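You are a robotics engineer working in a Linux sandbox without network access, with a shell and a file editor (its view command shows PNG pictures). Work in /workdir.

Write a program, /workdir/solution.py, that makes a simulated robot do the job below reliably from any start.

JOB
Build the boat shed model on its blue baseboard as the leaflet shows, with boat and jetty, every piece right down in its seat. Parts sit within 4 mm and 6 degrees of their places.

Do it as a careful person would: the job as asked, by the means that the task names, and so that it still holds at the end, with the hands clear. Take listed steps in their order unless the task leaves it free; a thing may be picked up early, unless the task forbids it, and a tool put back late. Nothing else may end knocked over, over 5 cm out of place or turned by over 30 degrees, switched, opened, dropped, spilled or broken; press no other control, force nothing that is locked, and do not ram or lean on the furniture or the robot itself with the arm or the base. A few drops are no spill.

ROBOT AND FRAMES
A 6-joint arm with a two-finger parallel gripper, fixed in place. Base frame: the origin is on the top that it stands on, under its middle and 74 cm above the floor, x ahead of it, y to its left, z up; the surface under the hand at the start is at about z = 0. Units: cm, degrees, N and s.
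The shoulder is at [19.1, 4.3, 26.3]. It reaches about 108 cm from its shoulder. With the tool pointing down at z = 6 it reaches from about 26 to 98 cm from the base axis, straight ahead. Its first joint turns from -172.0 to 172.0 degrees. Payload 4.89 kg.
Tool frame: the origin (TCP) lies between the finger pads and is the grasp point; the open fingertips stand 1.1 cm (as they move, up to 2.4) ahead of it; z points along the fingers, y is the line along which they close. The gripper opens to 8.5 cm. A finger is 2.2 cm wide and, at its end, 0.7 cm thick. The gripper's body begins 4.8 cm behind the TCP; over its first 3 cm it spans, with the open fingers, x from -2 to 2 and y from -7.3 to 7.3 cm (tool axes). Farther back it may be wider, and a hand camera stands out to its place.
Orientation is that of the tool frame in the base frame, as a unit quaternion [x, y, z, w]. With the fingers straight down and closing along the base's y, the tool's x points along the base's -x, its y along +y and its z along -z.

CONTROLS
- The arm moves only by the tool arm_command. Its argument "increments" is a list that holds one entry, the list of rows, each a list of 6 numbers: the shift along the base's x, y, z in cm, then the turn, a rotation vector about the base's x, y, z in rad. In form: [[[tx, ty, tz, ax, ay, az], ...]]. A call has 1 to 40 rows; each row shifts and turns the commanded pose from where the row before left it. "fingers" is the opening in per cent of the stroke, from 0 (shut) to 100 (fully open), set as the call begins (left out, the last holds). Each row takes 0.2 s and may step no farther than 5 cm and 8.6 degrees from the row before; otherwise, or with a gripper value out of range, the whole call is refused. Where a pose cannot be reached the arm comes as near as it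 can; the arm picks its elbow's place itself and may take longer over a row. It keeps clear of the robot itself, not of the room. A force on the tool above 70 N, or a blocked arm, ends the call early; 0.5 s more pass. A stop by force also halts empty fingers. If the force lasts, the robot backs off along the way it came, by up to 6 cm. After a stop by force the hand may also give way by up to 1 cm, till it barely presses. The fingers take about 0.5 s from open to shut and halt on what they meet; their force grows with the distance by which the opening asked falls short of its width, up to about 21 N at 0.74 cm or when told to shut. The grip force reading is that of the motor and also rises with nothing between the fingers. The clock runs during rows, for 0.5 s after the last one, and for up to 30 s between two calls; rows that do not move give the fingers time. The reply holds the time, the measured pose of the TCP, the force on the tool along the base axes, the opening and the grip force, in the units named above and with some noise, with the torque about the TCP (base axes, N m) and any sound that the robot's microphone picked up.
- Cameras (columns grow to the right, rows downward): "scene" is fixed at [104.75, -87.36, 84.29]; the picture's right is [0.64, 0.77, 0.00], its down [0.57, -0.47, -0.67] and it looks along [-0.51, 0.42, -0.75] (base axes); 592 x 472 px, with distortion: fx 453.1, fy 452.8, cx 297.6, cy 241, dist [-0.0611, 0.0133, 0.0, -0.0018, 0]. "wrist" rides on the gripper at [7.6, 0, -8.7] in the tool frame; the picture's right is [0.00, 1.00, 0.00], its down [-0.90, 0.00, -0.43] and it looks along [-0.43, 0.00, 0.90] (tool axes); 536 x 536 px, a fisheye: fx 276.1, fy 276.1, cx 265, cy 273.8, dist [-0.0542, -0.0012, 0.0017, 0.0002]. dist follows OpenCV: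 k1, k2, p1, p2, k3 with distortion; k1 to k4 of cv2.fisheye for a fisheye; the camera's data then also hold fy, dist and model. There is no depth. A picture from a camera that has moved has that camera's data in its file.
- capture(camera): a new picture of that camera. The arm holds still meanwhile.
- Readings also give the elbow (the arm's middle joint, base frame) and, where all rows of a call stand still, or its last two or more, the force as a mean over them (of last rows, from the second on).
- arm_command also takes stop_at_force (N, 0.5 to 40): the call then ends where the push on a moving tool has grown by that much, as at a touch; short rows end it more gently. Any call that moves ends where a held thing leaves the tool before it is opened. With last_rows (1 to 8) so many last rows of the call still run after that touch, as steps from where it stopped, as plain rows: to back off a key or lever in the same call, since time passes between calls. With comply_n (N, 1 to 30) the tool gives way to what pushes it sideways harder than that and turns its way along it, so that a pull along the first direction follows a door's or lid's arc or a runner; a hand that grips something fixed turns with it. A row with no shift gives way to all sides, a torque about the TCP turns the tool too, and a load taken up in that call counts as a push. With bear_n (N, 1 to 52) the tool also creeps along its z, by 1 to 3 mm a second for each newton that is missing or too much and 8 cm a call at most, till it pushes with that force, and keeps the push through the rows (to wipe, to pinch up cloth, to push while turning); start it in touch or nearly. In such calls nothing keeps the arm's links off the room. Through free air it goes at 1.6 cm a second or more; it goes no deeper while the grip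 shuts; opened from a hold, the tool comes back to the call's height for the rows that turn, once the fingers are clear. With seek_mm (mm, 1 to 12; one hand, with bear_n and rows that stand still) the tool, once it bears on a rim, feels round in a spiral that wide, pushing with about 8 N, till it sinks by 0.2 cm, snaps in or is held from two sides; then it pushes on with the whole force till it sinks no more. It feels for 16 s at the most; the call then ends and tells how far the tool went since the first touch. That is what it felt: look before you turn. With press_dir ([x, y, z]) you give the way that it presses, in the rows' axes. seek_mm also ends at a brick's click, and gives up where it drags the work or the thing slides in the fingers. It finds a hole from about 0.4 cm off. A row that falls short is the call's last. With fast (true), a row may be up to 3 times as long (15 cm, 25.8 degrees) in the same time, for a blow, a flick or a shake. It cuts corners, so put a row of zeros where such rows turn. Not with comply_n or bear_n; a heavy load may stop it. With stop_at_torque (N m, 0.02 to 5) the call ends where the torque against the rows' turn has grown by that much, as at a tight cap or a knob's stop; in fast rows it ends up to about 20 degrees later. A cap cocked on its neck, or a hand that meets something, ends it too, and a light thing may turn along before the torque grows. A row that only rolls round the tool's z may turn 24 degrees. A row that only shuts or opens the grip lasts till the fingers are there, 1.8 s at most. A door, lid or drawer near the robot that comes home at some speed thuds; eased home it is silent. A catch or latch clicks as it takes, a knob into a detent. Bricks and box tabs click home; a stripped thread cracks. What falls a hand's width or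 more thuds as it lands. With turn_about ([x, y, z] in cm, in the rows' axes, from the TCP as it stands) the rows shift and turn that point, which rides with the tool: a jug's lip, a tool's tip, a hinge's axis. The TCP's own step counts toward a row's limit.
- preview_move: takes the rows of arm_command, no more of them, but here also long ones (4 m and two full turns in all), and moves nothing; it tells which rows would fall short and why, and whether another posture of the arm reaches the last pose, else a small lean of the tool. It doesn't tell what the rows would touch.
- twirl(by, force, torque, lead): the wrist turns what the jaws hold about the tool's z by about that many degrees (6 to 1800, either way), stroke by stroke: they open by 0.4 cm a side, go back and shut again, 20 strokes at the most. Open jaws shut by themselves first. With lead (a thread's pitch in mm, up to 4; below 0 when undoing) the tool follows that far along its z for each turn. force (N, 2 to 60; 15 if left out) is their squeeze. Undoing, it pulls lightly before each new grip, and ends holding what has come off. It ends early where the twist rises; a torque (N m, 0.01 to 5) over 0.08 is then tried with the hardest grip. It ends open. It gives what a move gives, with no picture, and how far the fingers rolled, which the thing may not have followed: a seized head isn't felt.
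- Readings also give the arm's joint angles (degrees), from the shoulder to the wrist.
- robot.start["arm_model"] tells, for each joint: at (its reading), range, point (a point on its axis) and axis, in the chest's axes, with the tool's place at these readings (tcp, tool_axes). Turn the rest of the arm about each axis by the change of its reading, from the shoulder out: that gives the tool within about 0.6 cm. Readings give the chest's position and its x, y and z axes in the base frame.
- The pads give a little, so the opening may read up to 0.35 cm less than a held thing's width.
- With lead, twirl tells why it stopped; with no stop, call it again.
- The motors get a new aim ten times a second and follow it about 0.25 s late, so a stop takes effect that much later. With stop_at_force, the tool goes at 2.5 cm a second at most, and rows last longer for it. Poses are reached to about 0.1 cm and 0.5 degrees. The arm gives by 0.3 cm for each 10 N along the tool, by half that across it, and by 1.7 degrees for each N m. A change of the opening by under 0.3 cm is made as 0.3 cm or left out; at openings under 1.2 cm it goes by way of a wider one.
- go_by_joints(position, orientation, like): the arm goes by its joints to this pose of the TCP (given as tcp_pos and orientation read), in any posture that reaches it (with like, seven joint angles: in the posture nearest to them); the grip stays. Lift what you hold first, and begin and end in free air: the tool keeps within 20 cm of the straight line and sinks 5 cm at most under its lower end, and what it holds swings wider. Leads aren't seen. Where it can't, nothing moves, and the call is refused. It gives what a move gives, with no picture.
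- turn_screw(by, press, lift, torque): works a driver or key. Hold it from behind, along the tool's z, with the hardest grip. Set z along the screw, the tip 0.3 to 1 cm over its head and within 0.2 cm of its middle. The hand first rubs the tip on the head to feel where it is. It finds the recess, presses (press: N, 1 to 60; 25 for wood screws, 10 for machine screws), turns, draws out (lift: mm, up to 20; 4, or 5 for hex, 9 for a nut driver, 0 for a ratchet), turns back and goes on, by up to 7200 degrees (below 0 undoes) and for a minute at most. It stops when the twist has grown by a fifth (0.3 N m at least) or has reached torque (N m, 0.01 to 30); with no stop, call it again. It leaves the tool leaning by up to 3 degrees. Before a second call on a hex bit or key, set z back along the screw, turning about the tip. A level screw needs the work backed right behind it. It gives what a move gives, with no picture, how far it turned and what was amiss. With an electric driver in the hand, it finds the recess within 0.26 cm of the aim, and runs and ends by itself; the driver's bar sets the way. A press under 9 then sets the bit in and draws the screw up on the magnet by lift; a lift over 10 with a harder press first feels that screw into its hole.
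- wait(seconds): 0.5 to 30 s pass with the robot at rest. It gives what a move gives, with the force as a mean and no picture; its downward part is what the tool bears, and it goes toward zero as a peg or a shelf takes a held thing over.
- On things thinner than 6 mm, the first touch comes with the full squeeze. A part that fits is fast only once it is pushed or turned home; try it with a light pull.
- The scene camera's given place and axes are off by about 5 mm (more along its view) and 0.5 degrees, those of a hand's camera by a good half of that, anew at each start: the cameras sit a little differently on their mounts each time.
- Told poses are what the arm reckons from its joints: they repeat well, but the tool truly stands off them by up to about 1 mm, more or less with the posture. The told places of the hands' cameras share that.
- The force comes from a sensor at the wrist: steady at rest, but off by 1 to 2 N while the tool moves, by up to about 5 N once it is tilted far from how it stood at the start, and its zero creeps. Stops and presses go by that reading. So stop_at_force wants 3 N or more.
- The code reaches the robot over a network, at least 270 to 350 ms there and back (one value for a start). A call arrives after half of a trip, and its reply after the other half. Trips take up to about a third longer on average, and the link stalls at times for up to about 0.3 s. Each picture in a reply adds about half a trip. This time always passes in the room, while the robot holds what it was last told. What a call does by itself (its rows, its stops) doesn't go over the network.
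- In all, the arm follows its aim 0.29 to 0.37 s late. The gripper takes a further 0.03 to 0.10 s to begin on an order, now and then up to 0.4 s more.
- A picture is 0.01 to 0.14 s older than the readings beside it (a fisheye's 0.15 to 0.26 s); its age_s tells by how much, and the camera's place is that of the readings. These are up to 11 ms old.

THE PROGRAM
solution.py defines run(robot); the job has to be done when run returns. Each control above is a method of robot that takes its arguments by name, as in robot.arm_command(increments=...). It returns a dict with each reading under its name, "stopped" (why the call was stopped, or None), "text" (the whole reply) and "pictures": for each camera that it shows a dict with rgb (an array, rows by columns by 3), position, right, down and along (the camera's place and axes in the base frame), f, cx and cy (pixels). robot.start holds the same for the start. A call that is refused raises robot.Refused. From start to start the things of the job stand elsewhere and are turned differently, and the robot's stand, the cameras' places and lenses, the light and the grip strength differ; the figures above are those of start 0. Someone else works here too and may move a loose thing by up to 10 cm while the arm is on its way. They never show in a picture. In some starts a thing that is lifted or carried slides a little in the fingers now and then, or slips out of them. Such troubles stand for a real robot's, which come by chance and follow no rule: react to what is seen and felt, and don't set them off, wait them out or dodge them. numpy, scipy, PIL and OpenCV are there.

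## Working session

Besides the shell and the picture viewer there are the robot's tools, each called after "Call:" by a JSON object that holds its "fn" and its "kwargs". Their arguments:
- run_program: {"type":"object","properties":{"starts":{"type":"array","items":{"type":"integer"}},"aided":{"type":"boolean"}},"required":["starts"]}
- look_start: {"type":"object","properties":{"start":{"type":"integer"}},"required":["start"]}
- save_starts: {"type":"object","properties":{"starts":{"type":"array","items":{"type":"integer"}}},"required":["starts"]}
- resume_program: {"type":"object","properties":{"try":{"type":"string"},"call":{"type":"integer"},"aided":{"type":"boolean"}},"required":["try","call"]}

Start 0 reads:
time_s: 0.0
tcp_pos: [34.44, -44.04, 35.04]
orientation: [0.0, 1.0, -0.001, 0.0]
force: [0.0, 0.0, 0.0]
ft_torque: [0.0, 0.0, 0.0]
finger_gap: 8.51
grasp_force: 0.1
joint angles: [-71.9, 3.6, 0.0, 100.5, 104.1, 90.1, -71.9]
elbow: [7.49, -2.29, 68.69]
chest position: [-0.01, -0.0, 26.28]
chest axes: [[1.0, 0.0004, 0.0], [-0.0004, 1.0, 0.0], [0.0, 0.0, 1.0]]
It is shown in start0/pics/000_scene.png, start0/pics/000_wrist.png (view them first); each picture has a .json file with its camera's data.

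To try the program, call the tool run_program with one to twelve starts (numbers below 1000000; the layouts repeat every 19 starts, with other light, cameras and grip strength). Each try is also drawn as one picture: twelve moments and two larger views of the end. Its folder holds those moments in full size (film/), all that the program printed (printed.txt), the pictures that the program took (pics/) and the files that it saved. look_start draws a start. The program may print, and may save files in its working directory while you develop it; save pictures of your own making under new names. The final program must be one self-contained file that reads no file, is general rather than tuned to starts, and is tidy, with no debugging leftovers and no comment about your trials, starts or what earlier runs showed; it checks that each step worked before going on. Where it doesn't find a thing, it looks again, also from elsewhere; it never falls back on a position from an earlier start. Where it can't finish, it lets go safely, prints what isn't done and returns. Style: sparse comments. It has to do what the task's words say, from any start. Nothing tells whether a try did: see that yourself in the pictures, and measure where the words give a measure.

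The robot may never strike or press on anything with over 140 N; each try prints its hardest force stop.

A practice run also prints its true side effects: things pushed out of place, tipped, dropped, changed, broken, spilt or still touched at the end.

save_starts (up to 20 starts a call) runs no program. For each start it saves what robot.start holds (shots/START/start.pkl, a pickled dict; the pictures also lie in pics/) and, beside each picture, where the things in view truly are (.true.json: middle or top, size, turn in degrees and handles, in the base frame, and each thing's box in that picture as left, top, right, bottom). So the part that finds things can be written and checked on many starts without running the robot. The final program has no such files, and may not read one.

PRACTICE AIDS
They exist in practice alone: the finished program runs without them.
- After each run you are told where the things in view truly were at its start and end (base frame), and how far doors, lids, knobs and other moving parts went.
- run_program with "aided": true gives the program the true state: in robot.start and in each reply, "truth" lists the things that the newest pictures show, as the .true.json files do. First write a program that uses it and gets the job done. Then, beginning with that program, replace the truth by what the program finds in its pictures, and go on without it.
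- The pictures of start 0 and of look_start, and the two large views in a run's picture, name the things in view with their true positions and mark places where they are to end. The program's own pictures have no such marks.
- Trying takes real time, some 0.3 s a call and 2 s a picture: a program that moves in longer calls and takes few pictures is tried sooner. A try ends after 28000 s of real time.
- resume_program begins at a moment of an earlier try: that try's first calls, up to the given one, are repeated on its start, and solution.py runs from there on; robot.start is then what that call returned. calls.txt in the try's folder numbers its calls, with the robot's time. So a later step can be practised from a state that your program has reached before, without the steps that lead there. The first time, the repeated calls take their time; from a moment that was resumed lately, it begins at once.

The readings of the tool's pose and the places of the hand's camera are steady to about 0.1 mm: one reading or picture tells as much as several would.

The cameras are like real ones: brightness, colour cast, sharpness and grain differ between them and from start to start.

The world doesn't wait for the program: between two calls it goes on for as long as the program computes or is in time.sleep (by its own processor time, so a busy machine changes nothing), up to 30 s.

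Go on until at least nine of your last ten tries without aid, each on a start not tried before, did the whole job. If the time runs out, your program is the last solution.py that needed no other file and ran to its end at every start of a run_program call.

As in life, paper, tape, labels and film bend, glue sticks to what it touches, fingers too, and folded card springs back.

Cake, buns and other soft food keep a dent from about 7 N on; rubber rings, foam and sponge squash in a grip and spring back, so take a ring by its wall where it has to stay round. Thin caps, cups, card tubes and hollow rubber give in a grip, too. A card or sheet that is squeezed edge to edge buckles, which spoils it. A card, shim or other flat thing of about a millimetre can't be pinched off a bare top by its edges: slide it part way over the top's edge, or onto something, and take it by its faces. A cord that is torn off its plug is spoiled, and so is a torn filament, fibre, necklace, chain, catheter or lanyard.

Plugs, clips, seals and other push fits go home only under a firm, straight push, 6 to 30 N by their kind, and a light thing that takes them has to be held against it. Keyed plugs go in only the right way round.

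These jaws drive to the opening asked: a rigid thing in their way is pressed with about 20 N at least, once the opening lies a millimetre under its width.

```bash
cd /workdir; ls -laR . | head -50; cat start0/pics/*.json; nproc; free -g; python3 -c "import cv2, numpy, scipy; print(cv2.__version__, numpy.__version__, scipy.__version__)"
```

```text
.:
total 16
drwxr-xr-x  4 agent agent 4096 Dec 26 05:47 .
drwxr-xr-x 22 root  root  4096 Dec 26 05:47 ..
drwxr-xr-x  2 agent agent 4096 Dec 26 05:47 pics
drwxr-xr-x  3 agent agent 4096 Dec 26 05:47 start0

./pics:
total 8
drwxr-xr-x 2 agent agent 4096 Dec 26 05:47 .
drwxr-xr-x 4 agent agent 4096 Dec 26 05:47 ..

./start0:
total 12
drwxr-xr-x 3 agent agent 4096 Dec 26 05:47 .
drwxr-xr-x 4 agent agent 4096 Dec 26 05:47 ..
drwxr-xr-x 2 agent agent 4096 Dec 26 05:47 pics

./start0/pics:
total 816
drwxr-xr-x 2 agent agent   4096 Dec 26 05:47 .
drwxr-xr-x 3 agent agent   4096 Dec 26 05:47 ..
-rw-r--r-- 1 agent agent    269 Jan  1  1970 000_scene.json
-rw-r--r-- 1 agent agent 370147 Jan  1  1970 000_scene.png
-rw-r--r-- 1 agent agent    269 Jan  1  1970 000_wrist.json
-rw-r--r-- 1 agent agent 445418 Jan  1  1970 000_wrist.png
{"position": [104.75, -87.36, 84.29], "right": [0.6361, 0.7716, 0.0], "down": [0.575, -0.474, -0.6669], "along": [-0.5146, 0.4242, -0.7452], "f": 453.1, "cx": 297.6, "cy": 241.0, "fy": 452.8, "dist": [-0.0611, 0.0133, 0.0, -0.0018, 0], "model": "radial", "age_s": 0.09}{"position": [26.76, -44.04, 43.73], "right": [0.001, 1.0, -0.0007], "down": [0.9023, -0.0005, 0.431], "along": [0.431, -0.0011, -0.9023], "f": 276.1, "cx": 265.0, "cy": 273.8, "fy": 276.1, "dist": [-0.0542, -0.0012, 0.0017, 0.0002], "model": "fisheye", "age_s": 0.255}2
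               total        used        free      shared  buff/cache   available
Mem:               3           0           3           0           0           3
Swap:              0           0           0
4.12.0 2.3.5 1.16.1
```

View /workdir/start0/pics/000_scene.png

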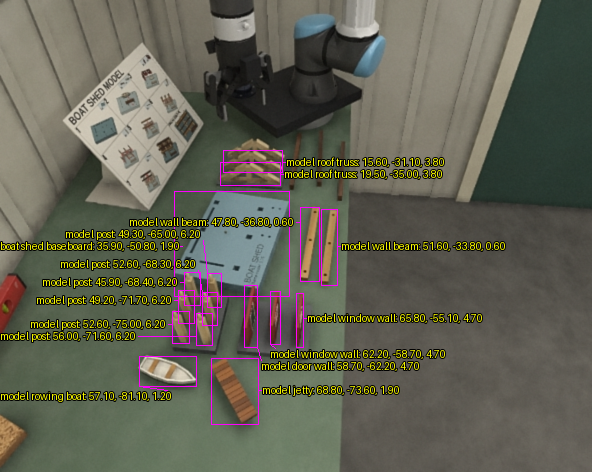

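View /workdir/start0/pics/000_wrist.png

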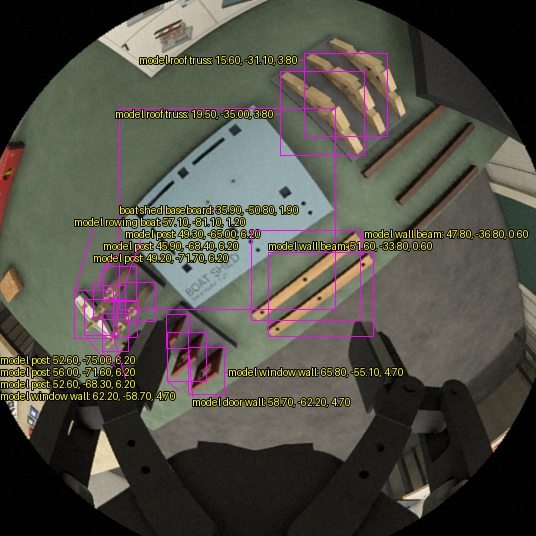

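Call:
{"fn": "save_starts", "kwargs": {"starts": [0,1,2,3,4,5,6,7,8,9,10,11,12,13,14,15,16,17,18]}}

```text
shots/0: start.pkl, pics/000_scene.true.json, pics/000_wrist.true.json
shots/1: start.pkl, pics/000_scene.true.json, pics/000_wrist.true.json
shots/2: start.pkl, pics/000_scene.true.json, pics/000_wrist.true.json
shots/3: start.pkl, pics/000_scene.true.json, pics/000_wrist.true.json
shots/4: start.pkl, pics/000_scene.true.json, pics/000_wrist.true.json
shots/5: start.pkl, pics/000_scene.true.json, pics/000_wrist.true.json
shots/6: start.pkl, pics/000_scene.true.json, pics/000_wrist.true.json
shots/7: start.pkl, pics/000_scene.true.json, pics/000_wrist.true.json
shots/8: start.pkl, pics/000_scene.true.json, pics/000_wrist.true.json
shots/9: start.pkl, pics/000_scene.true.json, pics/000_wrist.true.json
shots/10: start.pkl, pics/000_scene.true.json, pics/000_wrist.true.json
shots/11: start.pkl, pics/000_scene.true.json, pics/000_wrist.true.json
shots/12: start.pkl, pics/000_scene.true.json, pics/000_wrist.true.json
shots/13: start.pkl, pics/000_scene.true.json, pics/000_wrist.true.json
shots/14: start.pkl, pics/000_scene.true.json, pics/000_wrist.true.json
shots/15: start.pkl, pics/000_scene.true.json, pics/000_wrist.true.json
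shots/16: start.pkl, pics/000_scene.true.json, pics/000_wrist.true.json
shots/17: start.pkl, pics/000_scene.true.json, pics/000_wrist.true.json
shots/18: start.pkl, pics/000_scene.true.json, pics/000_wrist.true.json
```

```bash
cd /workdir; ls -R shots | head -30; cat shots/0/pics/*scene*.true.json
```

```text
shots:
0
1
10
11
12
13
14
15
16
17
18
2
3
4
5
6
7
8
9

shots/0:
pics
start.pkl

shots/0/pics:
000_scene.json
000_scene.png
000_scene.true.json
000_wrist.json
{"time_s": 0.0, "things": [{"name": "boat shed baseboard", "centre": [35.9, -50.8, 1.9], "size": [29.0, 20.0, 3.7], "yaw": 128.0, "tilt": 0, "foot_top_z": [0.0, 3.7], "box": [174, 191, 289, 296]}, {"name": "model post", "centre": [52.6, -75.0, 6.2], "size": [1.4, 1.4, 11.6], "yaw": 135.0, "tilt": 0, "foot_top_z": [0.4, 12.0], "box": [172, 311, 189, 343]}, {"name": "model post", "centre": [49.2, -71.7, 6.2], "size": [1.4, 1.4, 11.6], "yaw": 135.0, "tilt": 0, "foot_top_z": [0.4, 12.0], "box": [178, 290, 194, 323]}, {"name": "model post", "centre": [45.9, -68.4, 6.2], "size": [1.4, 1.4, 11.6], "yaw": 135.0, "tilt": 0, "foot_top_z": [0.4, 12.0], "box": [184, 272, 200, 305]}, {"name": "model post", "centre": [56.0, -71.6, 6.2], "size": [1.4, 1.4, 11.6], "yaw": 135.0, "tilt": 0, "foot_top_z": [0.4, 12.0], "box": [196, 313, 212, 345]}, {"name": "model post", "centre": [52.6, -68.3, 6.2], "size": [1.4, 1.4, 11.6], "yaw": 135.0, "tilt": 0, "foot_top_z": [0.4, 12.0], "box": [202, 292, 217, 325]}, {"name": "model post", "centre": [49.3, -65.0, 6.2], "size": [1.4, 1.4, 11.6], "yaw": 135.0, "tilt": 0, "foot_top_z": [0.4, 12.0], "box": [207, 273, 221, 307]}, {"name": "model window wall", "centre": [65.8, -55.1, 4.7], "size": [8.2, 0.6, 8.4], "yaw": 135.0, "tilt": 0, "foot_top_z": [0.5, 8.9], "box": [296, 293, 303, 347]},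 {"name": "model window wall", "centre": [62.2, -58.7, 4.7], "size": [8.2, 0.6, 8.4], "yaw": 135.0, "tilt": 0, "foot_top_z": [0.5, 8.9], "box": [270, 291, 280, 344]}, {"name": "model door wall", "centre": [58.7, -62.2, 4.7], "size": [10.2, 0.6, 8.4], "yaw": 135.0, "tilt": 0, "foot_top_z": [0.5, 8.9], "box": [244, 285, 257, 347]}, {"name": "model rowing boat", "centre": [57.1, -81.1, 1.2], "size": [11.9, 3.8, 2.3], "yaw": 32.0, "tilt": 0, "foot_top_z": [0.0, 2.3], "box": [139, 356, 196, 386]}, {"name": "model jetty", "centre": [68.8, -73.6, 1.9], "size": [12.9, 3.2, 3.8], "yaw": -7.0, "tilt": 0, "foot_top_z": [0.0, 3.8], "box": [211, 358, 258, 424]}, {"name": "model wall beam", "centre": [51.6, -33.8, 0.6], "size": [23.6, 1.8, 1.2], "yaw": 132.0, "tilt": 0, "foot_top_z": [0.0, 1.2], "box": [321, 209, 337, 285]}, {"name": "model wall beam", "centre": [47.8, -36.8, 0.6], "size": [23.6, 1.8, 1.2], "yaw": 132.0, "tilt": 0, "foot_top_z": [0.0, 1.2], "box": [300, 207, 319, 281]}, {"name": "model roof truss", "centre": [19.5, -35.0, 3.8], "size": [1.4, 17.0, 6.7], "yaw": 135.0, "tilt": 0, "foot_top_z": [0.4, 7.1], "box": [220, 162, 280, 185]}, {"name": "model roof truss", "centre": [15.6, -31.1, 3.8], "size": [1.4, 17.0, 6.7], "yaw": 135.0, "tilt": 0, "foot_top_z": [0.4, 7.1], "box": [223, 150, 282, 172]}]}
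```

```bash
cd /workdir; python3 -c "
import pickle,json
s=pickle.load(open('shots/0/start.pkl','rb'))
for k,v in s.items():
    if k=='pictures':
        for c,p in v.items(): print(c,{a:(b if a!='rgb' else b.shape) for a,b in p.items()})
    else: print(k,repr(v))
for i in range(19):
    print('---',i)
    s=pickle.load(open(f'shots/{i}/start.pkl','rb'))
    print(s['tcp_pos'],s['orientation'],s['pictures']['scene']['position'],s['pictures']['scene']['rgb'].shape,s['pictures']['wrist']['rgb'].shape, s['pictures']['wrist']['f'])
    d={}
    for c in ['scene','wrist']:
        for t in json.load(open(f'shots/{i}/pics/000_{c}.true.json'))['things']:
            d[(t['name'],tuple(t['centre']))]=t
    if i<3:
      for k,t in sorted(d.items()): print(t['name'],t['centre'],t['size'],t['yaw'],t['foot_top_z'], {a:b for a,b in t.items() if a not in ('name','centre','size','yaw','foot_top_z','box','tilt')})
    else:
      print([(t['name'],t['centre'],t['yaw']) for t in d.values() if 'baseb' in t['name']], len(d))
"

```

```text
stopped None
text 'time_s: 0.0\ntcp_pos: [34.44, -44.04, 35.04]\norientation: [0.0, 1.0, -0.001, 0.0]\nforce: [0.0, 0.0, 0.0]\nft_torque: [0.0, 0.0, 0.0]\nfinger_gap: 8.51\ngrasp_force: 0.1\njoint angles: [-71.9, 3.6, 0.0, 100.5, 104.1, 90.1, -71.9]\nelbow: [7.49, -2.29, 68.69]\nchest position: [-0.01, -0.0, 26.28]\nchest axes: [[1.0, 0.0004, 0.0], [-0.0004, 1.0, 0.0], [0.0, 0.0, 1.0]]'
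time_s 0.0
tcp_pos [34.44, -44.04, 35.04]
orientation [0.0, 1.0, -0.001, 0.0]
force [0.0, 0.0, 0.0]
ft_torque [0.0, 0.0, 0.0]
finger_gap 8.51
grasp_force 0.1
joint angles [-71.9, 3.6, 0.0, 100.5, 104.1, 90.1, -71.9]
elbow [7.49, -2.29, 68.69]
chest position [-0.01, -0.0, 26.28]
chest axes [[1.0, 0.0004, 0.0], [-0.0004, 1.0, 0.0], [0.0, 0.0, 1.0]]
scene {'position': array([104.75, -87.36,  84.29]), 'right': array([0.6361, 0.7716, 0.    ]), 'down': array([ 0.575 , -0.474 , -0.6669]), 'along': array([-0.5146,  0.4242, -0.7452]), 'f': 453.1, 'cx': 297.6, 'cy': 241.0, 'fy': 452.8, 'dist': array([-0.0611,  0.0133,  0.    , -0.0018,  0.    ]), 'model': 'radial', 'age_s': 0.09, 'rgb': (472, 592, 3)}
wrist {'position': array([ 26.76, -44.04,  43.73]), 'right': array([ 1.e-03,  1.e+00, -7.e-04]), 'down': array([ 9.023e-01, -5.000e-04,  4.310e-01]), 'along': array([ 0.431 , -0.0011, -0.9023]), 'f': 276.1, 'cx': 265.0, 'cy': 273.8, 'fy': 276.1, 'dist': array([-0.0542, -0.0012,  0.0017,  0.0002]), 'model': 'fisheye', 'age_s': 0.255, 'rgb': (536, 536, 3)}
arm_model {'at': [-71.94, 3.57, 0.0, 100.47, 104.12, 90.06, -71.94], 'range': [[-170.0, 170.0], [-95.0, 112.0], [0.0, 0.0], [2.0, 164.0], [-66.0, 273.0], [-170.0, 170.0], [-175.0, 175.0]], 'point': [[6.0, 0.0, 0.0], [19.12, 4.28, 0.0], [19.12, 4.28, 0.0], [7.49, -2.3, 42.42], [19.27, -38.45, 32.91], [31.35, -34.52, 32.91], [34.44, -44.04, 22.92]], 'axis': [[0.0, 0.0, 1.0], [0.9508, 0.3099, 0.0], [0.0, 0.0, 0.0], [0.9508, 0.3099, 0.0], [-0.9508, -0.3099, 0.0], [-0.3099, 0.9508, -0.0013], [-0.0006, -0.0015, -1.0]], 'slides': [False, False, False, False, False, False, False], 'tcp': [34.43, -44.06, 8.72], 'tool_axes': [[-1.0, 0.0002, 0.0006], [0.0002, 1.0, -0.0015], [-0.0006, -0.0015, -1.0]]}
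--- 0
[34.44, -44.04, 35.04] [0.0, 1.0, -0.001, 0.0] [104.75 -87.36  84.29] (472, 592, 3) (536, 536, 3) 276.1
boat shed baseboard [35.9, -50.8, 1.9] [29.0, 20.0, 3.7] 128.0 [0.0, 3.7] {}
model door wall [58.7, -62.2, 4.7] [10.2, 0.6, 8.4] 135.0 [0.5, 8.9] {}
model jetty [68.8, -73.6, 1.9] [12.9, 3.2, 3.8] -7.0 [0.0, 3.8] {}
model post [45.9, -68.4, 6.2] [1.4, 1.4, 11.6] 135.0 [0.4, 12.0] {}
model post [49.2, -71.7, 6.2] [1.4, 1.4, 11.6] 135.0 [0.4, 12.0] {}
model post [49.3, -65.0, 6.2] [1.4, 1.4, 11.6] 135.0 [0.4, 12.0] {}
model post [52.6, -75.0, 6.2] [1.4, 1.4, 11.6] 135.0 [0.4, 12.0] {}
model post [52.6, -68.3, 6.2] [1.4, 1.4, 11.6] 135.0 [0.4, 12.0] {}
model post [56.0, -71.6, 6.2] [1.4, 1.4, 11.6] 135.0 [0.4, 12.0] {}
model roof truss [15.6, -31.1, 3.8] [1.4, 17.0, 6.7] 135.0 [0.4, 7.1] {}
model roof truss [19.5, -35.0, 3.8] [1.4, 17.0, 6.7] 135.0 [0.4, 7.1] {}
model rowing boat [57.1, -81.1, 1.2] [11.9, 3.8, 2.3] 32.0 [0.0, 2.3] {}
model wall beam [47.8, -36.8, 0.6] [23.6, 1.8, 1.2] 132.0 [0.0, 1.2] {}
model wall beam [51.6, -33.8, 0.6] [23.6, 1.8, 1.2] 132.0 [0.0, 1.2] {}
model window wall [62.2, -58.7, 4.7] [8.2, 0.6, 8.4] 135.0 [0.5, 8.9] {}
model window wall [65.8, -55.1, 4.7] [8.2, 0.6, 8.4] 135.0 [0.5, 8.9] {}
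--- 1
[43.26, -19.57, 34.09] [-0.001, 1.0, -0.002, -0.001] [ 76.23 -32.99 108.02] (472, 592, 3) (536, 536, 3) 276.1
boat shed baseboard [35.3, -51.2, 1.9] [29.0, 20.0, 3.7] 137.0 [0.0, 3.7] {}
model door wall [58.7, -62.2, 4.7] [10.2, 0.6, 8.4] 135.0 [0.5, 8.9] {}
model jetty [69.7, -81.9, 1.9] [12.9, 3.2, 3.8] -99.0 [0.0, 3.8] {}
model post [45.9, -68.4, 6.2] [1.4, 1.4, 11.6] 135.0 [0.4, 12.0] {}
model post [49.2, -71.7, 6.2] [1.4, 1.4, 11.6] 135.0 [0.4, 12.0] {}
model post [49.3, -65.0, 6.2] [1.4, 1.4, 11.6] 135.0 [0.4, 12.0] {}
model post [52.6, -75.0, 6.2] [1.4, 1.4, 11.6] 135.0 [0.4, 12.0] {}
model post [52.6, -68.3, 6.2] [1.4, 1.4, 11.6] 135.0 [0.4, 12.0] {}
model post [56.0, -71.6, 6.2] [1.4, 1.4, 11.6] 135.0 [0.4, 12.0] {}
model roof truss [15.6, -31.1, 3.8] [1.4, 17.0, 6.7] 135.0 [0.4, 7.1] {}
model roof truss [19.5, -35.0, 3.8] [1.4, 17.0, 6.7] 135.0 [0.4, 7.1] {}
model rowing boat [55.3, -86.8, 1.2] [11.9, 3.8, 2.3] -51.0 [0.0, 2.3] {}
model wall beam [43.3, -37.8, 0.6] [23.6, 1.8, 1.2] 126.0 [0.0, 1.2] {}
model wall beam [56.2, -40.5, 0.6] [23.6, 1.8, 1.2] 138.0 [0.0, 1.2] {}
model window wall [62.2, -58.7, 4.7] [8.2, 0.6, 8.4] 135.0 [0.5, 8.9] {}
model window wall [65.8, -55.1, 4.7] [8.2, 0.6, 8.4] 135.0 [0.5, 8.9] {}
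--- 2
[45.42, -36.01, 33.13] [0.0, 1.0, 0.001, 0.0] [ 55.95 -50.93 111.59] (472, 592, 3) (536, 536, 3) 276.1
boat shed baseboard [32.6, -49.3, 1.9] [29.0, 20.0, 3.7] 140.0 [0.0, 3.7] {}
model door wall [58.7, -62.2, 4.7] [10.2, 0.6, 8.4] 135.0 [0.5, 8.9] {}
model jetty [71.3, -72.9, 1.9] [12.9, 3.2, 3.8] -143.0 [0.0, 3.8] {}
model post [45.9, -68.4, 6.2] [1.4, 1.4, 11.6] 135.0 [0.4, 12.0] {}
model post [49.2, -71.7, 6.2] [1.4, 1.4, 11.6] 135.0 [0.4, 12.0] {}
model post [49.3, -65.0, 6.2] [1.4, 1.4, 11.6] 135.0 [0.4, 12.0] {}
model post [52.5, -75.0, 6.2] [1.4, 1.4, 11.6] 135.0 [0.4, 12.0] {}
model post [52.6, -68.3, 6.2] [1.4, 1.4, 11.6] 135.0 [0.4, 12.0] {}
model post [55.9, -71.6, 6.2] [1.4, 1.4, 11.6] 135.0 [0.4, 12.0] {}
model roof truss [15.6, -31.1, 3.8] [1.4, 17.0, 6.7] 135.0 [0.4, 7.1] {}
model roof truss [19.4, -35.0, 3.8] [1.4, 17.0, 6.7] 135.0 [0.4, 7.1] {}
model rowing boat [59.1, -82.4, 1.2] [11.9, 3.8, 2.3] -71.0 [0.0, 2.3] {}
model wall beam [43.6, -37.9, 0.6] [23.6, 1.8, 1.2] 131.0 [0.0, 1.2] {}
model wall beam [52.3, -35.8, 0.6] [23.6, 1.8, 1.2] 132.0 [0.0, 1.2] {}
model window wall [62.2, -58.7, 4.7] [8.2, 0.6, 8.4] 135.0 [0.5, 8.9] {}
model window wall [65.8, -55.2, 4.7] [8.2, 0.6, 8.4] 135.0 [0.5, 8.9] {}
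--- 3
[26.4, -47.07, 25.96] [0.0, 1.0, 0.0, 0.0] [ 45.95 -10.4  109.22] (472, 592, 3) (536, 536, 3) 276.1
[('boat shed baseboard', [31.8, -49.3, 1.9], 133.0)] 16
--- 4
[38.86, -36.11, 27.24] [0.0, 1.0, 0.0, 0.0] [ 62.27 -44.87 114.7 ] (472, 592, 3) (536, 536, 3) 276.1
[('boat shed baseboard', [35.3, -51.2, 1.9], 131.0)] 16
--- 5
[37.03, -46.44, 28.13] [0.0, 1.0, 0.0, 0.0] [ 66.23   2.33 139.05] (472, 592, 3) (536, 536, 3) 276.1
[('boat shed baseboard', [32.2, -48.2, 1.9], 132.0)] 16
--- 6
[37.33, -27.69, 29.88] [0.0, 1.0, 0.0, 0.0] [ 66.28 -37.71 116.05] (472, 592, 3) (536, 536, 3) 276.1
[('boat shed baseboard', [38.0, -50.8, 1.9], 131.0)] 16
--- 7
[-0.47, -46.99, 30.29] [0.002, 1.0, -0.001, 0.001] [ 36.07 -16.46 117.55] (472, 592, 3) (536, 536, 3) 276.1
[('boat shed baseboard', [34.1, -50.4, 1.9], 140.0)] 16
--- 8
[38.42, -20.3, 29.38] [0.0, 1.0, 0.0, 0.0] [ 70.75 -59.29 105.74] (472, 592, 3) (536, 536, 3) 276.1
[('boat shed baseboard', [34.6, -49.6, 1.9], 130.0)] 16
--- 9
[28.75, -34.81, 28.85] [0.0, 1.0, 0.0, 0.0] [ 87.12 -46.41 114.24] (472, 592, 3) (536, 536, 3) 276.1
[('boat shed baseboard', [34.9, -49.8, 1.9], 143.0)] 16
--- 10
[43.47, -3.7, 32.67] [-0.001, 1.0, -0.001, 0.001] [ 49.6  -18.56 110.48] (472, 592, 3) (536, 536, 3) 276.1
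[('boat shed baseboard', [35.2, -48.4, 1.9], 133.0)] 16
--- 11
[54.22, -15.47, 26.9] [-0.001, 1.0, 0.0, 0.0] [ 57.14 -44.06 113.29] (472, 592, 3) (536, 536, 3) 276.1
[('boat shed baseboard', [32.5, -48.9, 1.9], 139.0)] 16
--- 12
[27.91, -55.61, 27.06] [0.0, 1.0, 0.0, 0.0] [134.76 -63.6  128.69] (472, 592, 3) (536, 536, 3) 276.1
[('boat shed baseboard', [37.0, -51.2, 1.9], 124.0)] 16
--- 13
[33.54, -36.91, 33.94] [-0.003, 1.0, -0.001, 0.0] [ 71.91 -67.24 106.02] (472, 592, 3) (536, 536, 3) 276.1
[('boat shed baseboard', [38.8, -50.7, 1.9], 132.0)] 16
--- 14
[3.69, -51.98, 28.77] [0.001, 1.0, -0.001, 0.001] [ 46.07 -27.52 113.57] (472, 592, 3) (536, 536, 3) 276.1
[('boat shed baseboard', [38.6, -50.5, 1.9], 135.0)] 16
--- 15
[30.72, -44.77, 25.15] [-0.001, 1.0, -0.001, 0.0] [104.45 -90.42  78.26] (472, 592, 3) (536, 536, 3) 276.1
[('boat shed baseboard', [32.0, -49.7, 1.9], 134.0)] 16
--- 16
[0.49, -48.74, 35.38] [-0.001, 1.0, 0.0, 0.0] [ 63.07 -19.41 111.45] (472, 592, 3) (536, 536, 3) 276.1
[('boat shed baseboard', [34.5, -50.2, 1.9], 143.0)] 16
--- 17
[43.93, -43.09, 31.33] [-0.001, 1.0, 0.0, 0.0] [ 74.45 -59.98 109.32] (472, 592, 3) (536, 536, 3) 276.1
[('boat shed baseboard', [34.7, -49.0, 1.9], 138.0)] 16
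--- 18
[9.74, -56.0, 31.16] [0.0, 1.0, 0.0, 0.0] [ 69.34 -17.71 107.58] (472, 592, 3) (536, 536, 3) 276.1
[('boat shed baseboard', [35.1, -50.7, 1.9], 127.0)] 16
```

```bash
cd /workdir; mkdir -p tmp; python3 -c "
import cv2,numpy as np
ims=[cv2.imread(f'shots/{i}/pics/000_scene.png') for i in range(19)]
print([i.shape for i in ims])
ims=[cv2.resize(i,(592,472)) for i in ims]
for k in range(0,19,6):
    g=ims[k:k+6]
    while len(g)<6: g.append(np.zeros_like(ims[0]))
    cv2.imwrite(f'tmp/sc{k}.png',np.vstack([np.hstack(g[:3]),np.hstack(g[3:])]))
"

```

```text
[(472, 592, 3), (472, 592, 3), (472, 592, 3), (472, 592, 3), (472, 592, 3), (472, 592, 3), (472, 592, 3), (472, 592, 3), (472, 592, 3), (472, 592, 3), (472, 592, 3), (472, 592, 3), (472, 592, 3), (472, 592, 3), (472, 592, 3), (472, 592, 3), (472, 592, 3), (472, 592, 3), (472, 592, 3)]
```

View /workdir/tmp/sc0.png

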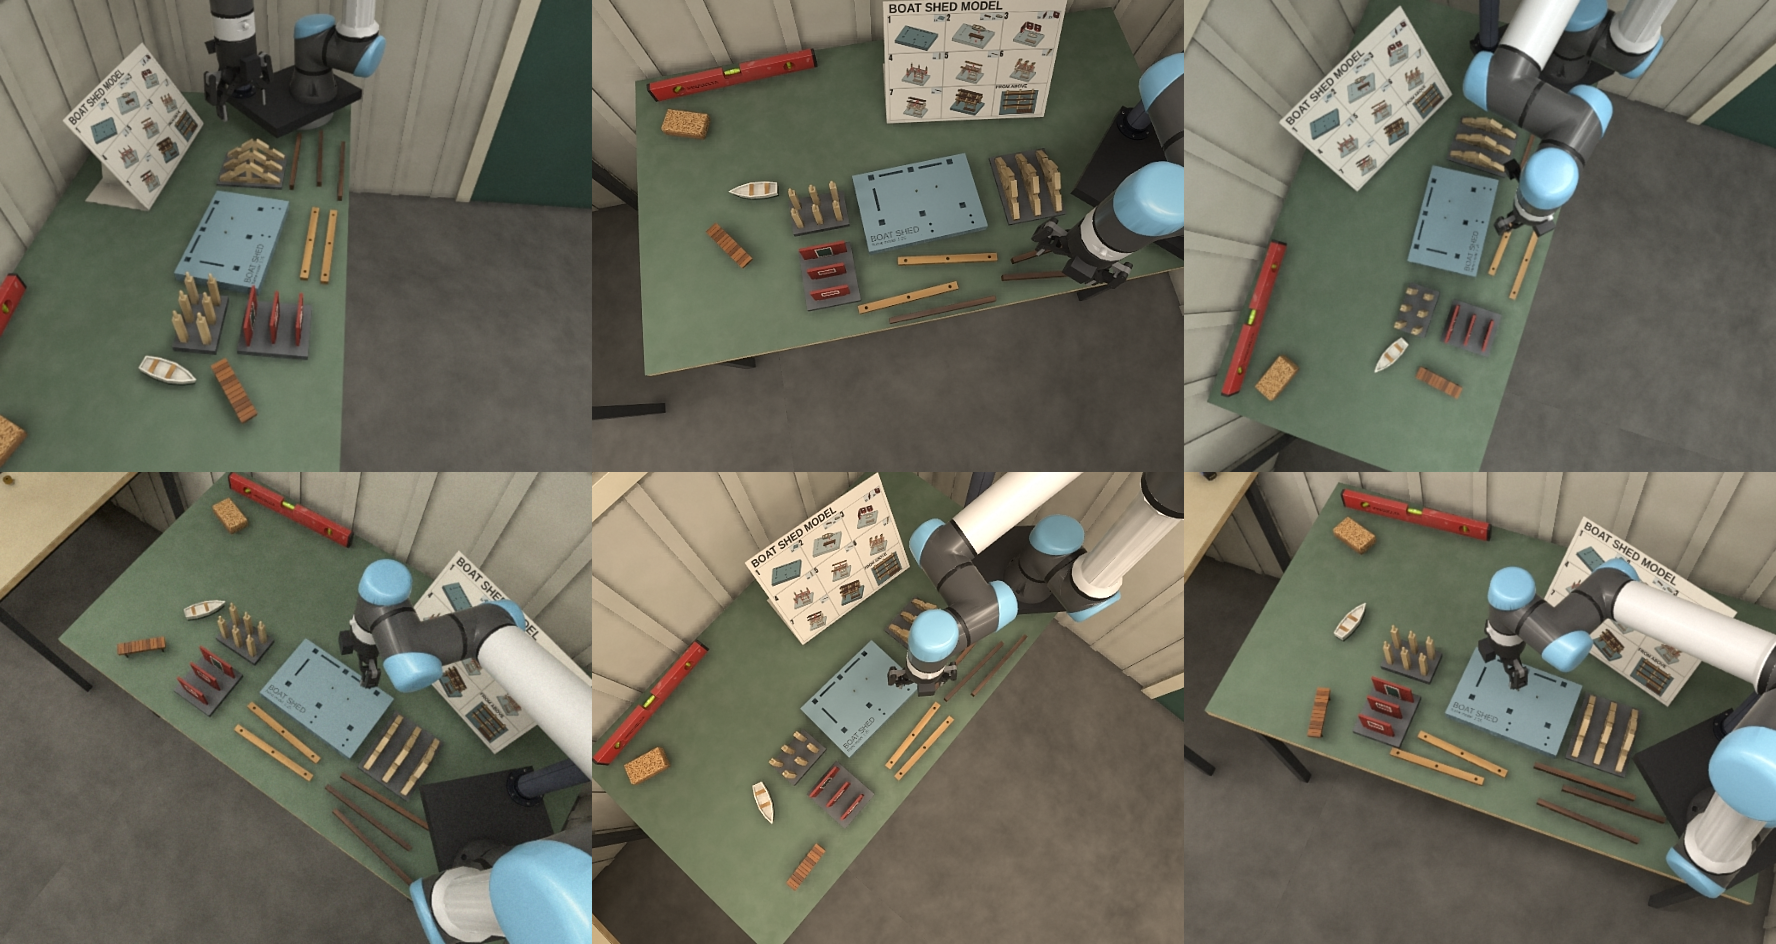

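View /workdir/tmp/sc6.png

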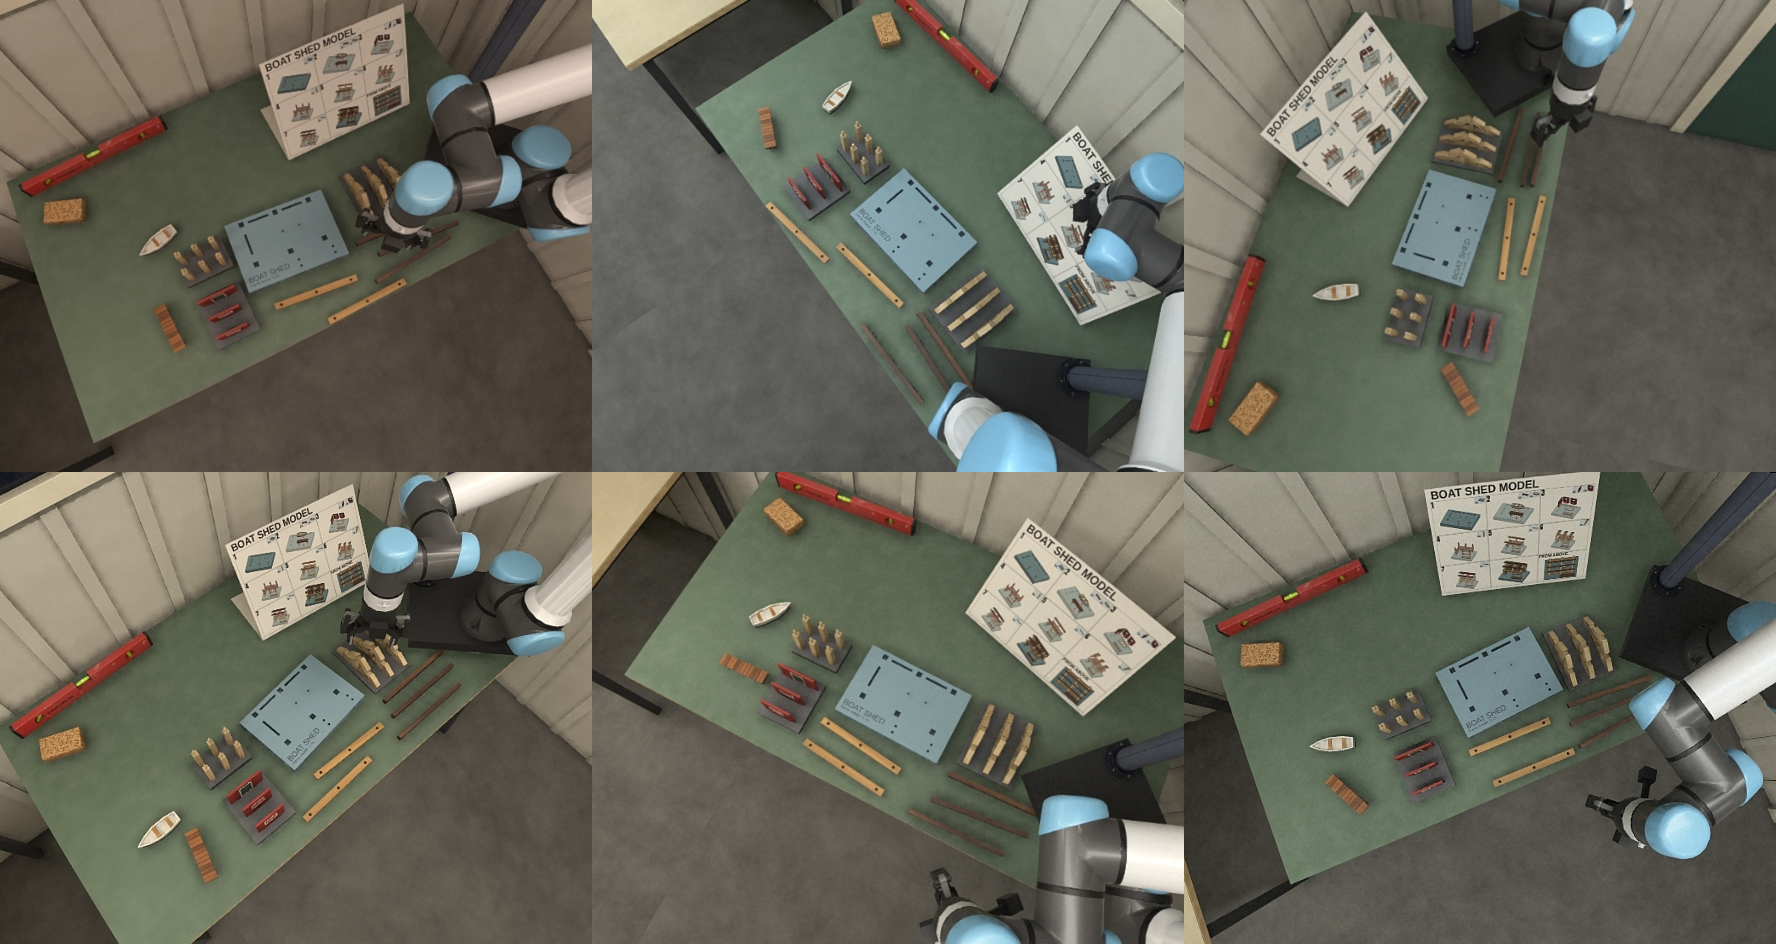

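View /workdir/tmp/sc12.png

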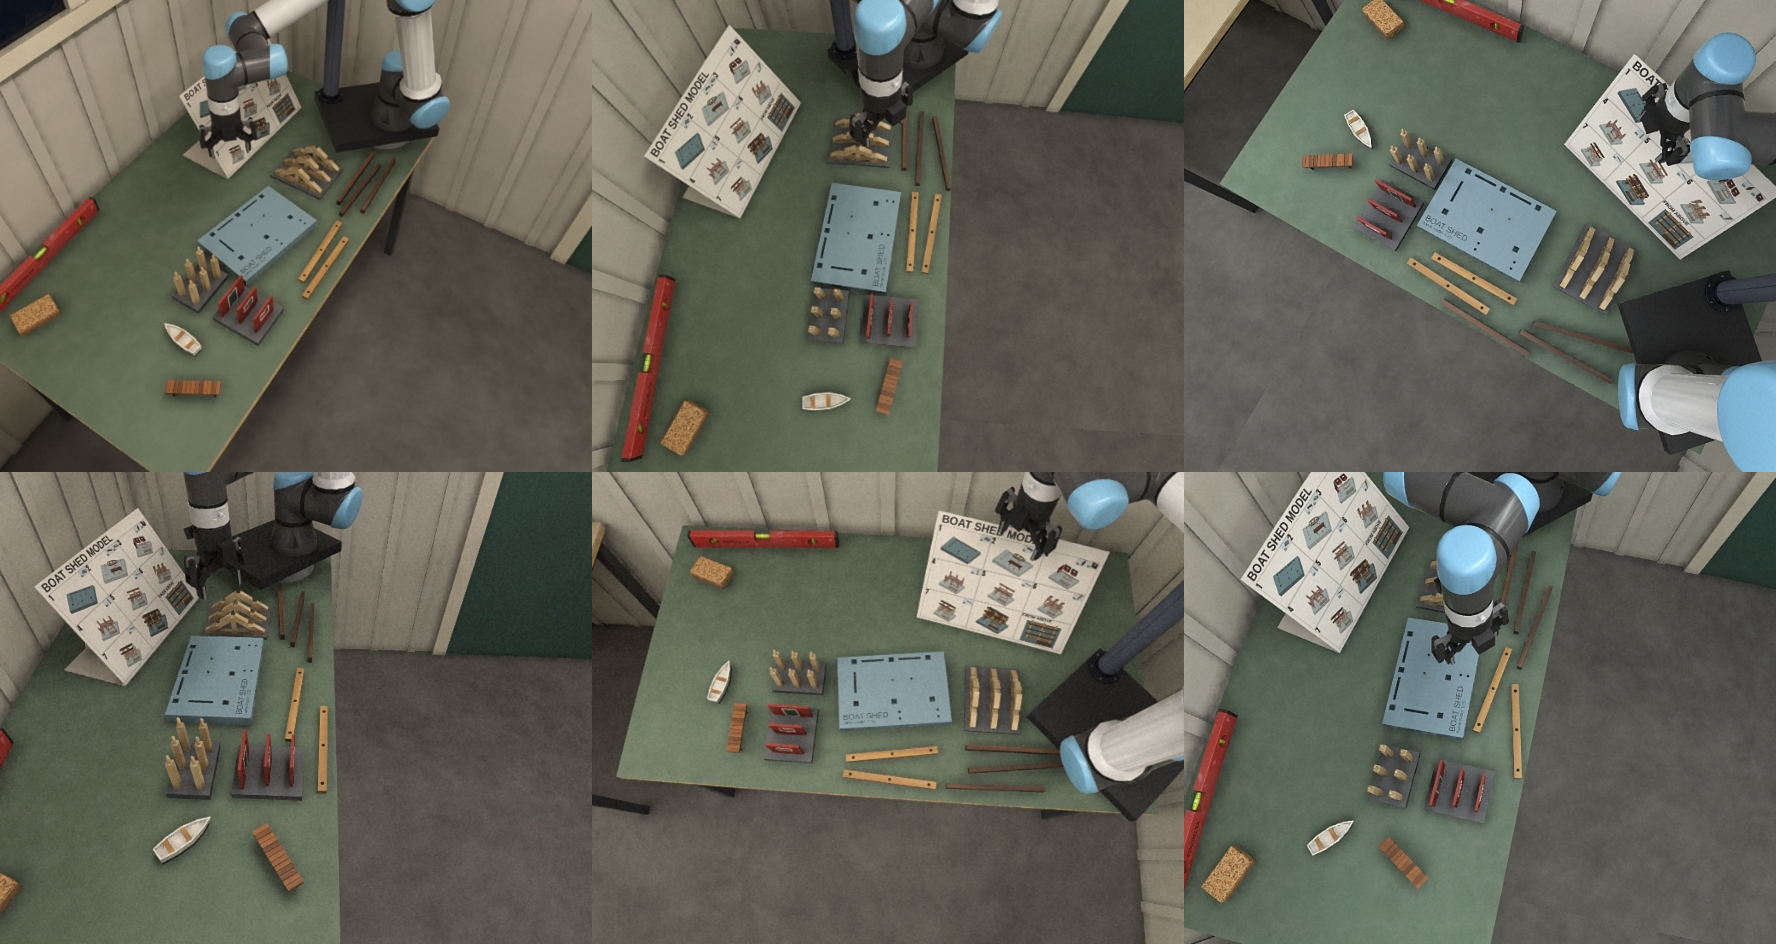

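```bash
cd /workdir; cat > cam.py <<'E'
import numpy as np, cv2, json, pickle
class Cam:
    def __init__(s,p):
        s.p=np.array(p['position'],float)
        R=np.array([p['right'],p['down'],p['along']],float)
        U,_,V=np.linalg.svd(R); s.R=U@V
        s.f=p['f']; s.fy=p.get('fy',p['f']); s.cx=p['cx']; s.cy=p['cy']
        s.d=np.array(p['dist'],float); s.fish=p['model']=='fisheye'
        s.K=np.array([[s.f,0,s.cx],[0,s.fy,s.cy],[0,0,1]])
        s.rgb=p.get('rgb')
    def proj(s,P):
        P=np.asarray(P,float); sh=P.shape[:-1]
        q=(P.reshape(-1,3)-s.p)@s.R.T
        if s.fish:
            r=np.hypot(q[:,0],q[:,1])+1e-12
            t=np.arctan2(r,q[:,2]); t2=t*t
            td=t*(1+t2*(s.d[0]+t2*(s.d[1]+t2*(s.d[2]+t2*s.d[3]))))
            x=q[:,0]/r*td; y=q[:,1]/r*td
        else:
            a=q[:,0]/q[:,2]; b=q[:,1]/q[:,2]; r2=a*a+b*b
            k=1+r2*(s.d[0]+r2*(s.d[1]+r2*s.d[4]))
            x=a*k+2*s.d[2]*a*b+s.d[3]*(r2+2*a*a); y=b*k+s.d[2]*(r2+2*b*b)+2*s.d[3]*a*b
        return np.stack([s.f*x+s.cx,s.fy*y+s.cy],-1).reshape(*sh,2)
    def ray(s,uv):
        uv=np.asarray(uv,float).reshape(-1,2)
        if s.fish:
            x=(uv[:,0]-s.cx)/s.f; y=(uv[:,1]-s.cy)/s.fy; td=np.hypot(x,y)+1e-12; t=td.copy()
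            for _ in range(15):
                t2=t*t; t=td/(1+t2*(s.d[0]+t2*(s.d[1]+t2*(s.d[2]+t2*s.d[3]))))
            q=np.stack([np.sin(t)*x/td,np.sin(t)*y/td,np.cos(t)],-1)
        else:
            n=cv2.undistortPoints(uv.reshape(-1,1,2),s.K,s.d).reshape(-1,2)
            q=np.c_[n,np.ones(len(n))]; q/=np.linalg.norm(q,axis=1)[:,None]
        return q@s.R
    def hit(s,uv,z):
        d=s.ray(uv); return s.p+d*((z-s.p[2])/d[:,2])[:,None]
def load(png):
    p=json.load(open(png[:-4]+'.json')); p['rgb']=cv2.imread(png)[:,:,::-1].copy(); return Cam(p)
def tri(obs):
    A=np.zeros((3,3)); b=np.zeros(3)
    for c,uv in obs:
        d=c.ray(uv)[0]; M=np.eye(3)-np.outer(d,d); A+=M; b+=M@c.p
    return np.linalg.solve(A,b)
def ortho(c,o,ex,ey,xr,yr,res):
    xs=np.arange(xr[0],xr[1],res); ys=np.arange(yr[1],yr[0],-res)
    P=np.array(o,float)+xs[None,:,None]*np.array(ex,float)+ys[:,None,None]*np.array(ey,float)
    uv=c.proj(P).astype(np.float32)
    return cv2.remap(c.rgb,uv[...,0],uv[...,1],cv2.INTER_CUBIC)
E
python3 -c "
from cam import *
c0=load('shots/0/pics/000_scene.png'); c8=load('shots/8/pics/000_scene.png'); c10=load('shots/10/pics/000_scene.png')
print(c0.hit([(150,210),(204,122)],0.5))
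print(c8.hit([(1349-1184,206),(1428-1184,98)],0.5))
print(c10.hit([(1084-592,716-472),(966-592,613-472)],0.5))
for a,b,c in [((63,121),(1260-1184,132),(1026-592,518-472)),((144,43),(1369-1184,12),(1176-592,637-472)),((204,122),(1428-1184,98),(1084-592,716-472)),((150,210),(1349-1184,206),(966-592,613-472))]:
    print(tri([(c0,a),(c8,b),(c10,c)]))
ims=[]
s=.7071
for i in range(19):
    c=load(f'shots/{i}/pics/000_scene.png')
    ims.append(ortho(c,(0,0,0),(-s,s,0),(-s,-s,0),(-135,15),(-20,55),0.25)[:,:,::-1])
while len(ims)<21: ims.append(ims[0]*0)
cv2.imwrite('tmp/o.png',np.vstack([np.hstack(ims[k:k+3]) for k in range(0,12,3)]))
"

```

```text
[[ 13.3959949  -62.88713593   0.5       ]
 [-12.89013912 -30.01489572   0.5       ]]
[[ 14.61815334 -68.92307023   0.5       ]
 [ -5.17808399 -31.94966947   0.5       ]]
[[ -7.35990193 -30.00378164   0.5       ]
 [ 11.55855059 -67.04044141   0.5       ]]
[ -0.15979328 -74.10243049  26.03572921]
[-21.95941211 -38.247797    24.9205004 ]
[ -6.24299453 -31.48225859   2.63985269]
[ 14.55685324 -65.998146     2.71984246]
```

View /workdir/tmp/o.png

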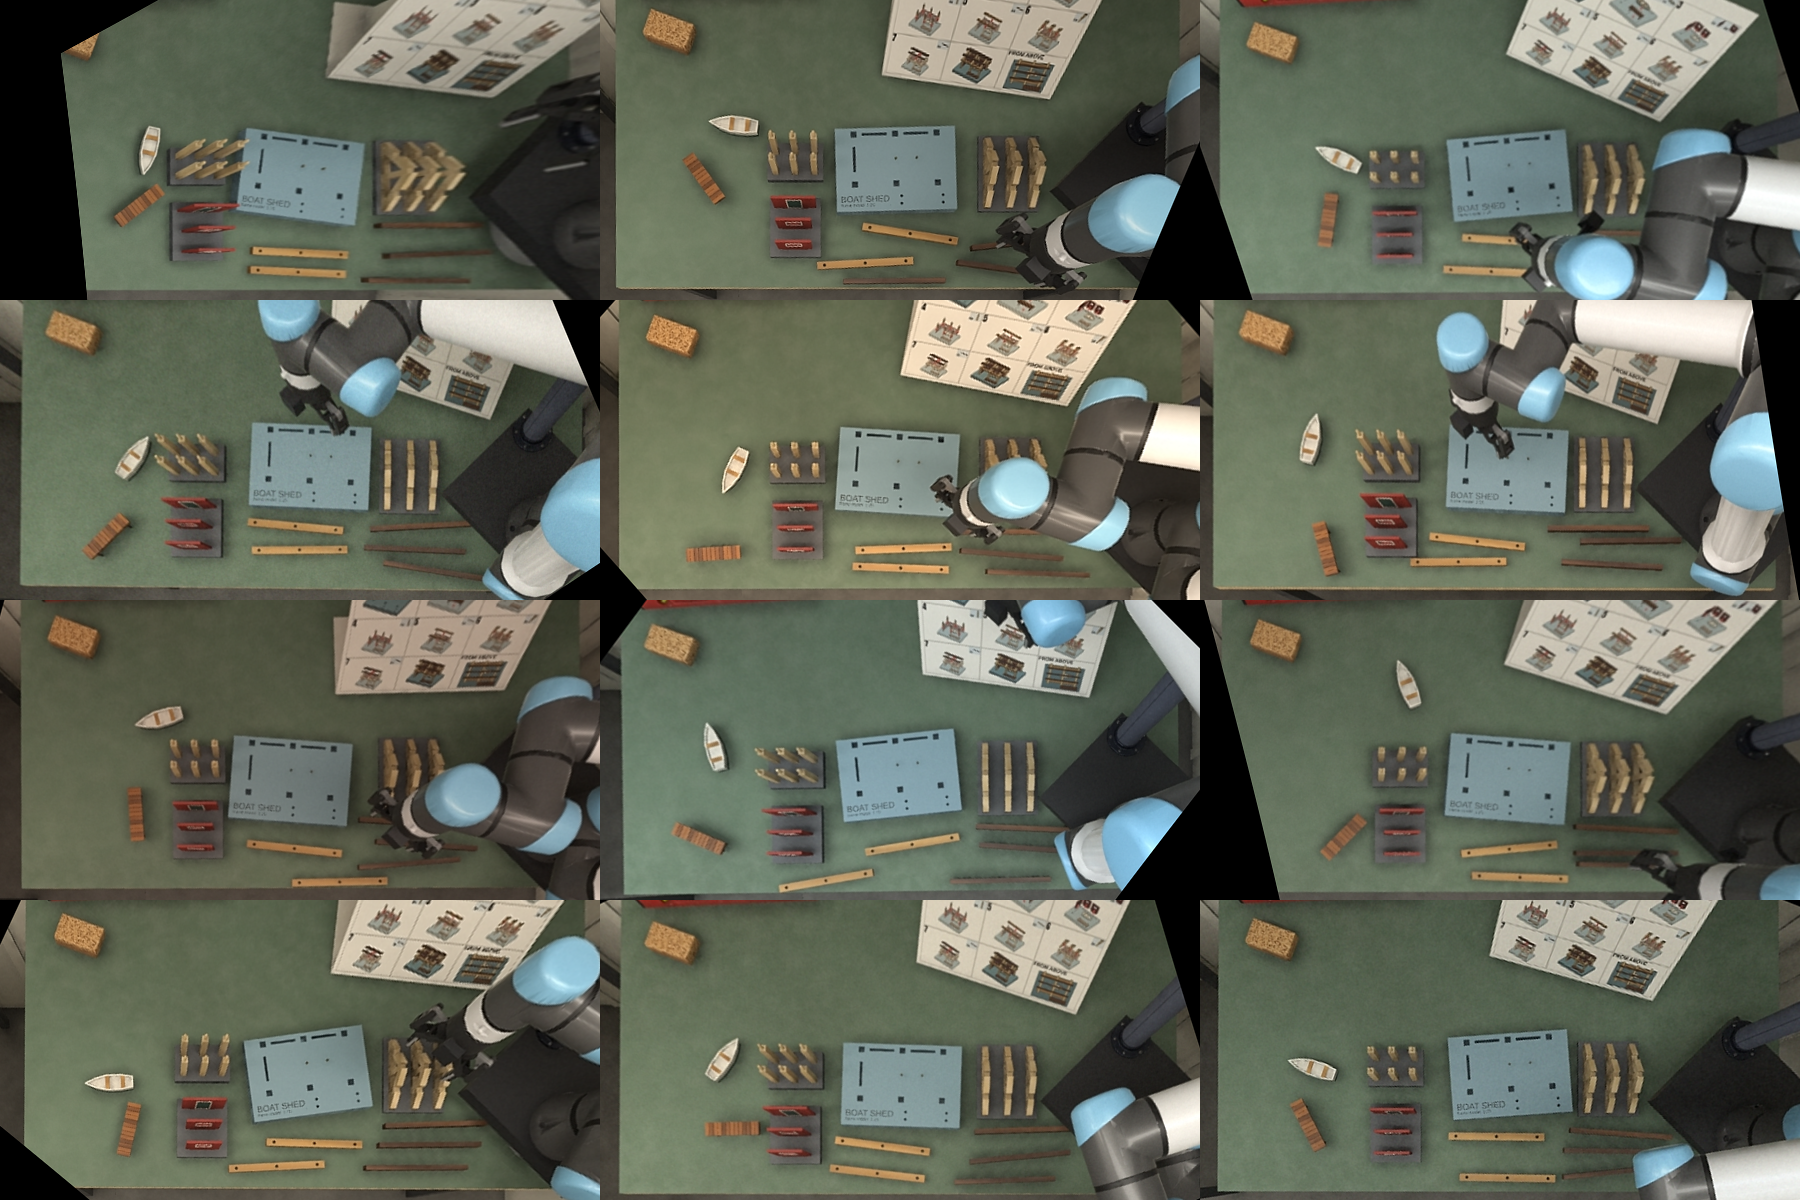

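```bash
cd /workdir; python3 -c "
from cam import *
c=load('shots/10/pics/000_scene.png')
obj=np.array([[0,0,0],[42,0,0],[42,29.7,0],[0,29.7,0]],float)
uv=np.array([(966-592,613-472),(1084-592,716-472),(1176-592,637-472),(1026-592,518-472)],float)
from scipy.optimize import least_squares
def P(x):
    ex=np.array([np.cos(x[3]),np.sin(x[3]),0]); n=np.array([-ex[1],ex[0],0]); ey=n*np.sin(x[4])+np.array([0,0,np.cos(x[4])])
    return np.array([x[0],x[1],0.3])+np.array([[0,0],[x[5],0],[x[5],x[6]],[0,x[6]]])@np.array([ex,ey])
r=least_squares(lambda x:(c.proj(P(x))-uv).ravel(),[10,-66,0,2,.4,42,30]); print(r.x,r.cost,P(r.x))
"

```

```text
[ 11.60144656 -67.13359963 253.18957116   2.04760881   0.5002853
  41.63529705  29.9625601 ] 0.2512612675393362 [[ 11.60144656 -67.13359963   0.3       ]
 [ -7.50705317 -30.14220605   0.3       ]
 [-20.27631642 -36.73837451  26.59052083]
 [ -1.16781669 -73.72976808  26.59052083]]
```

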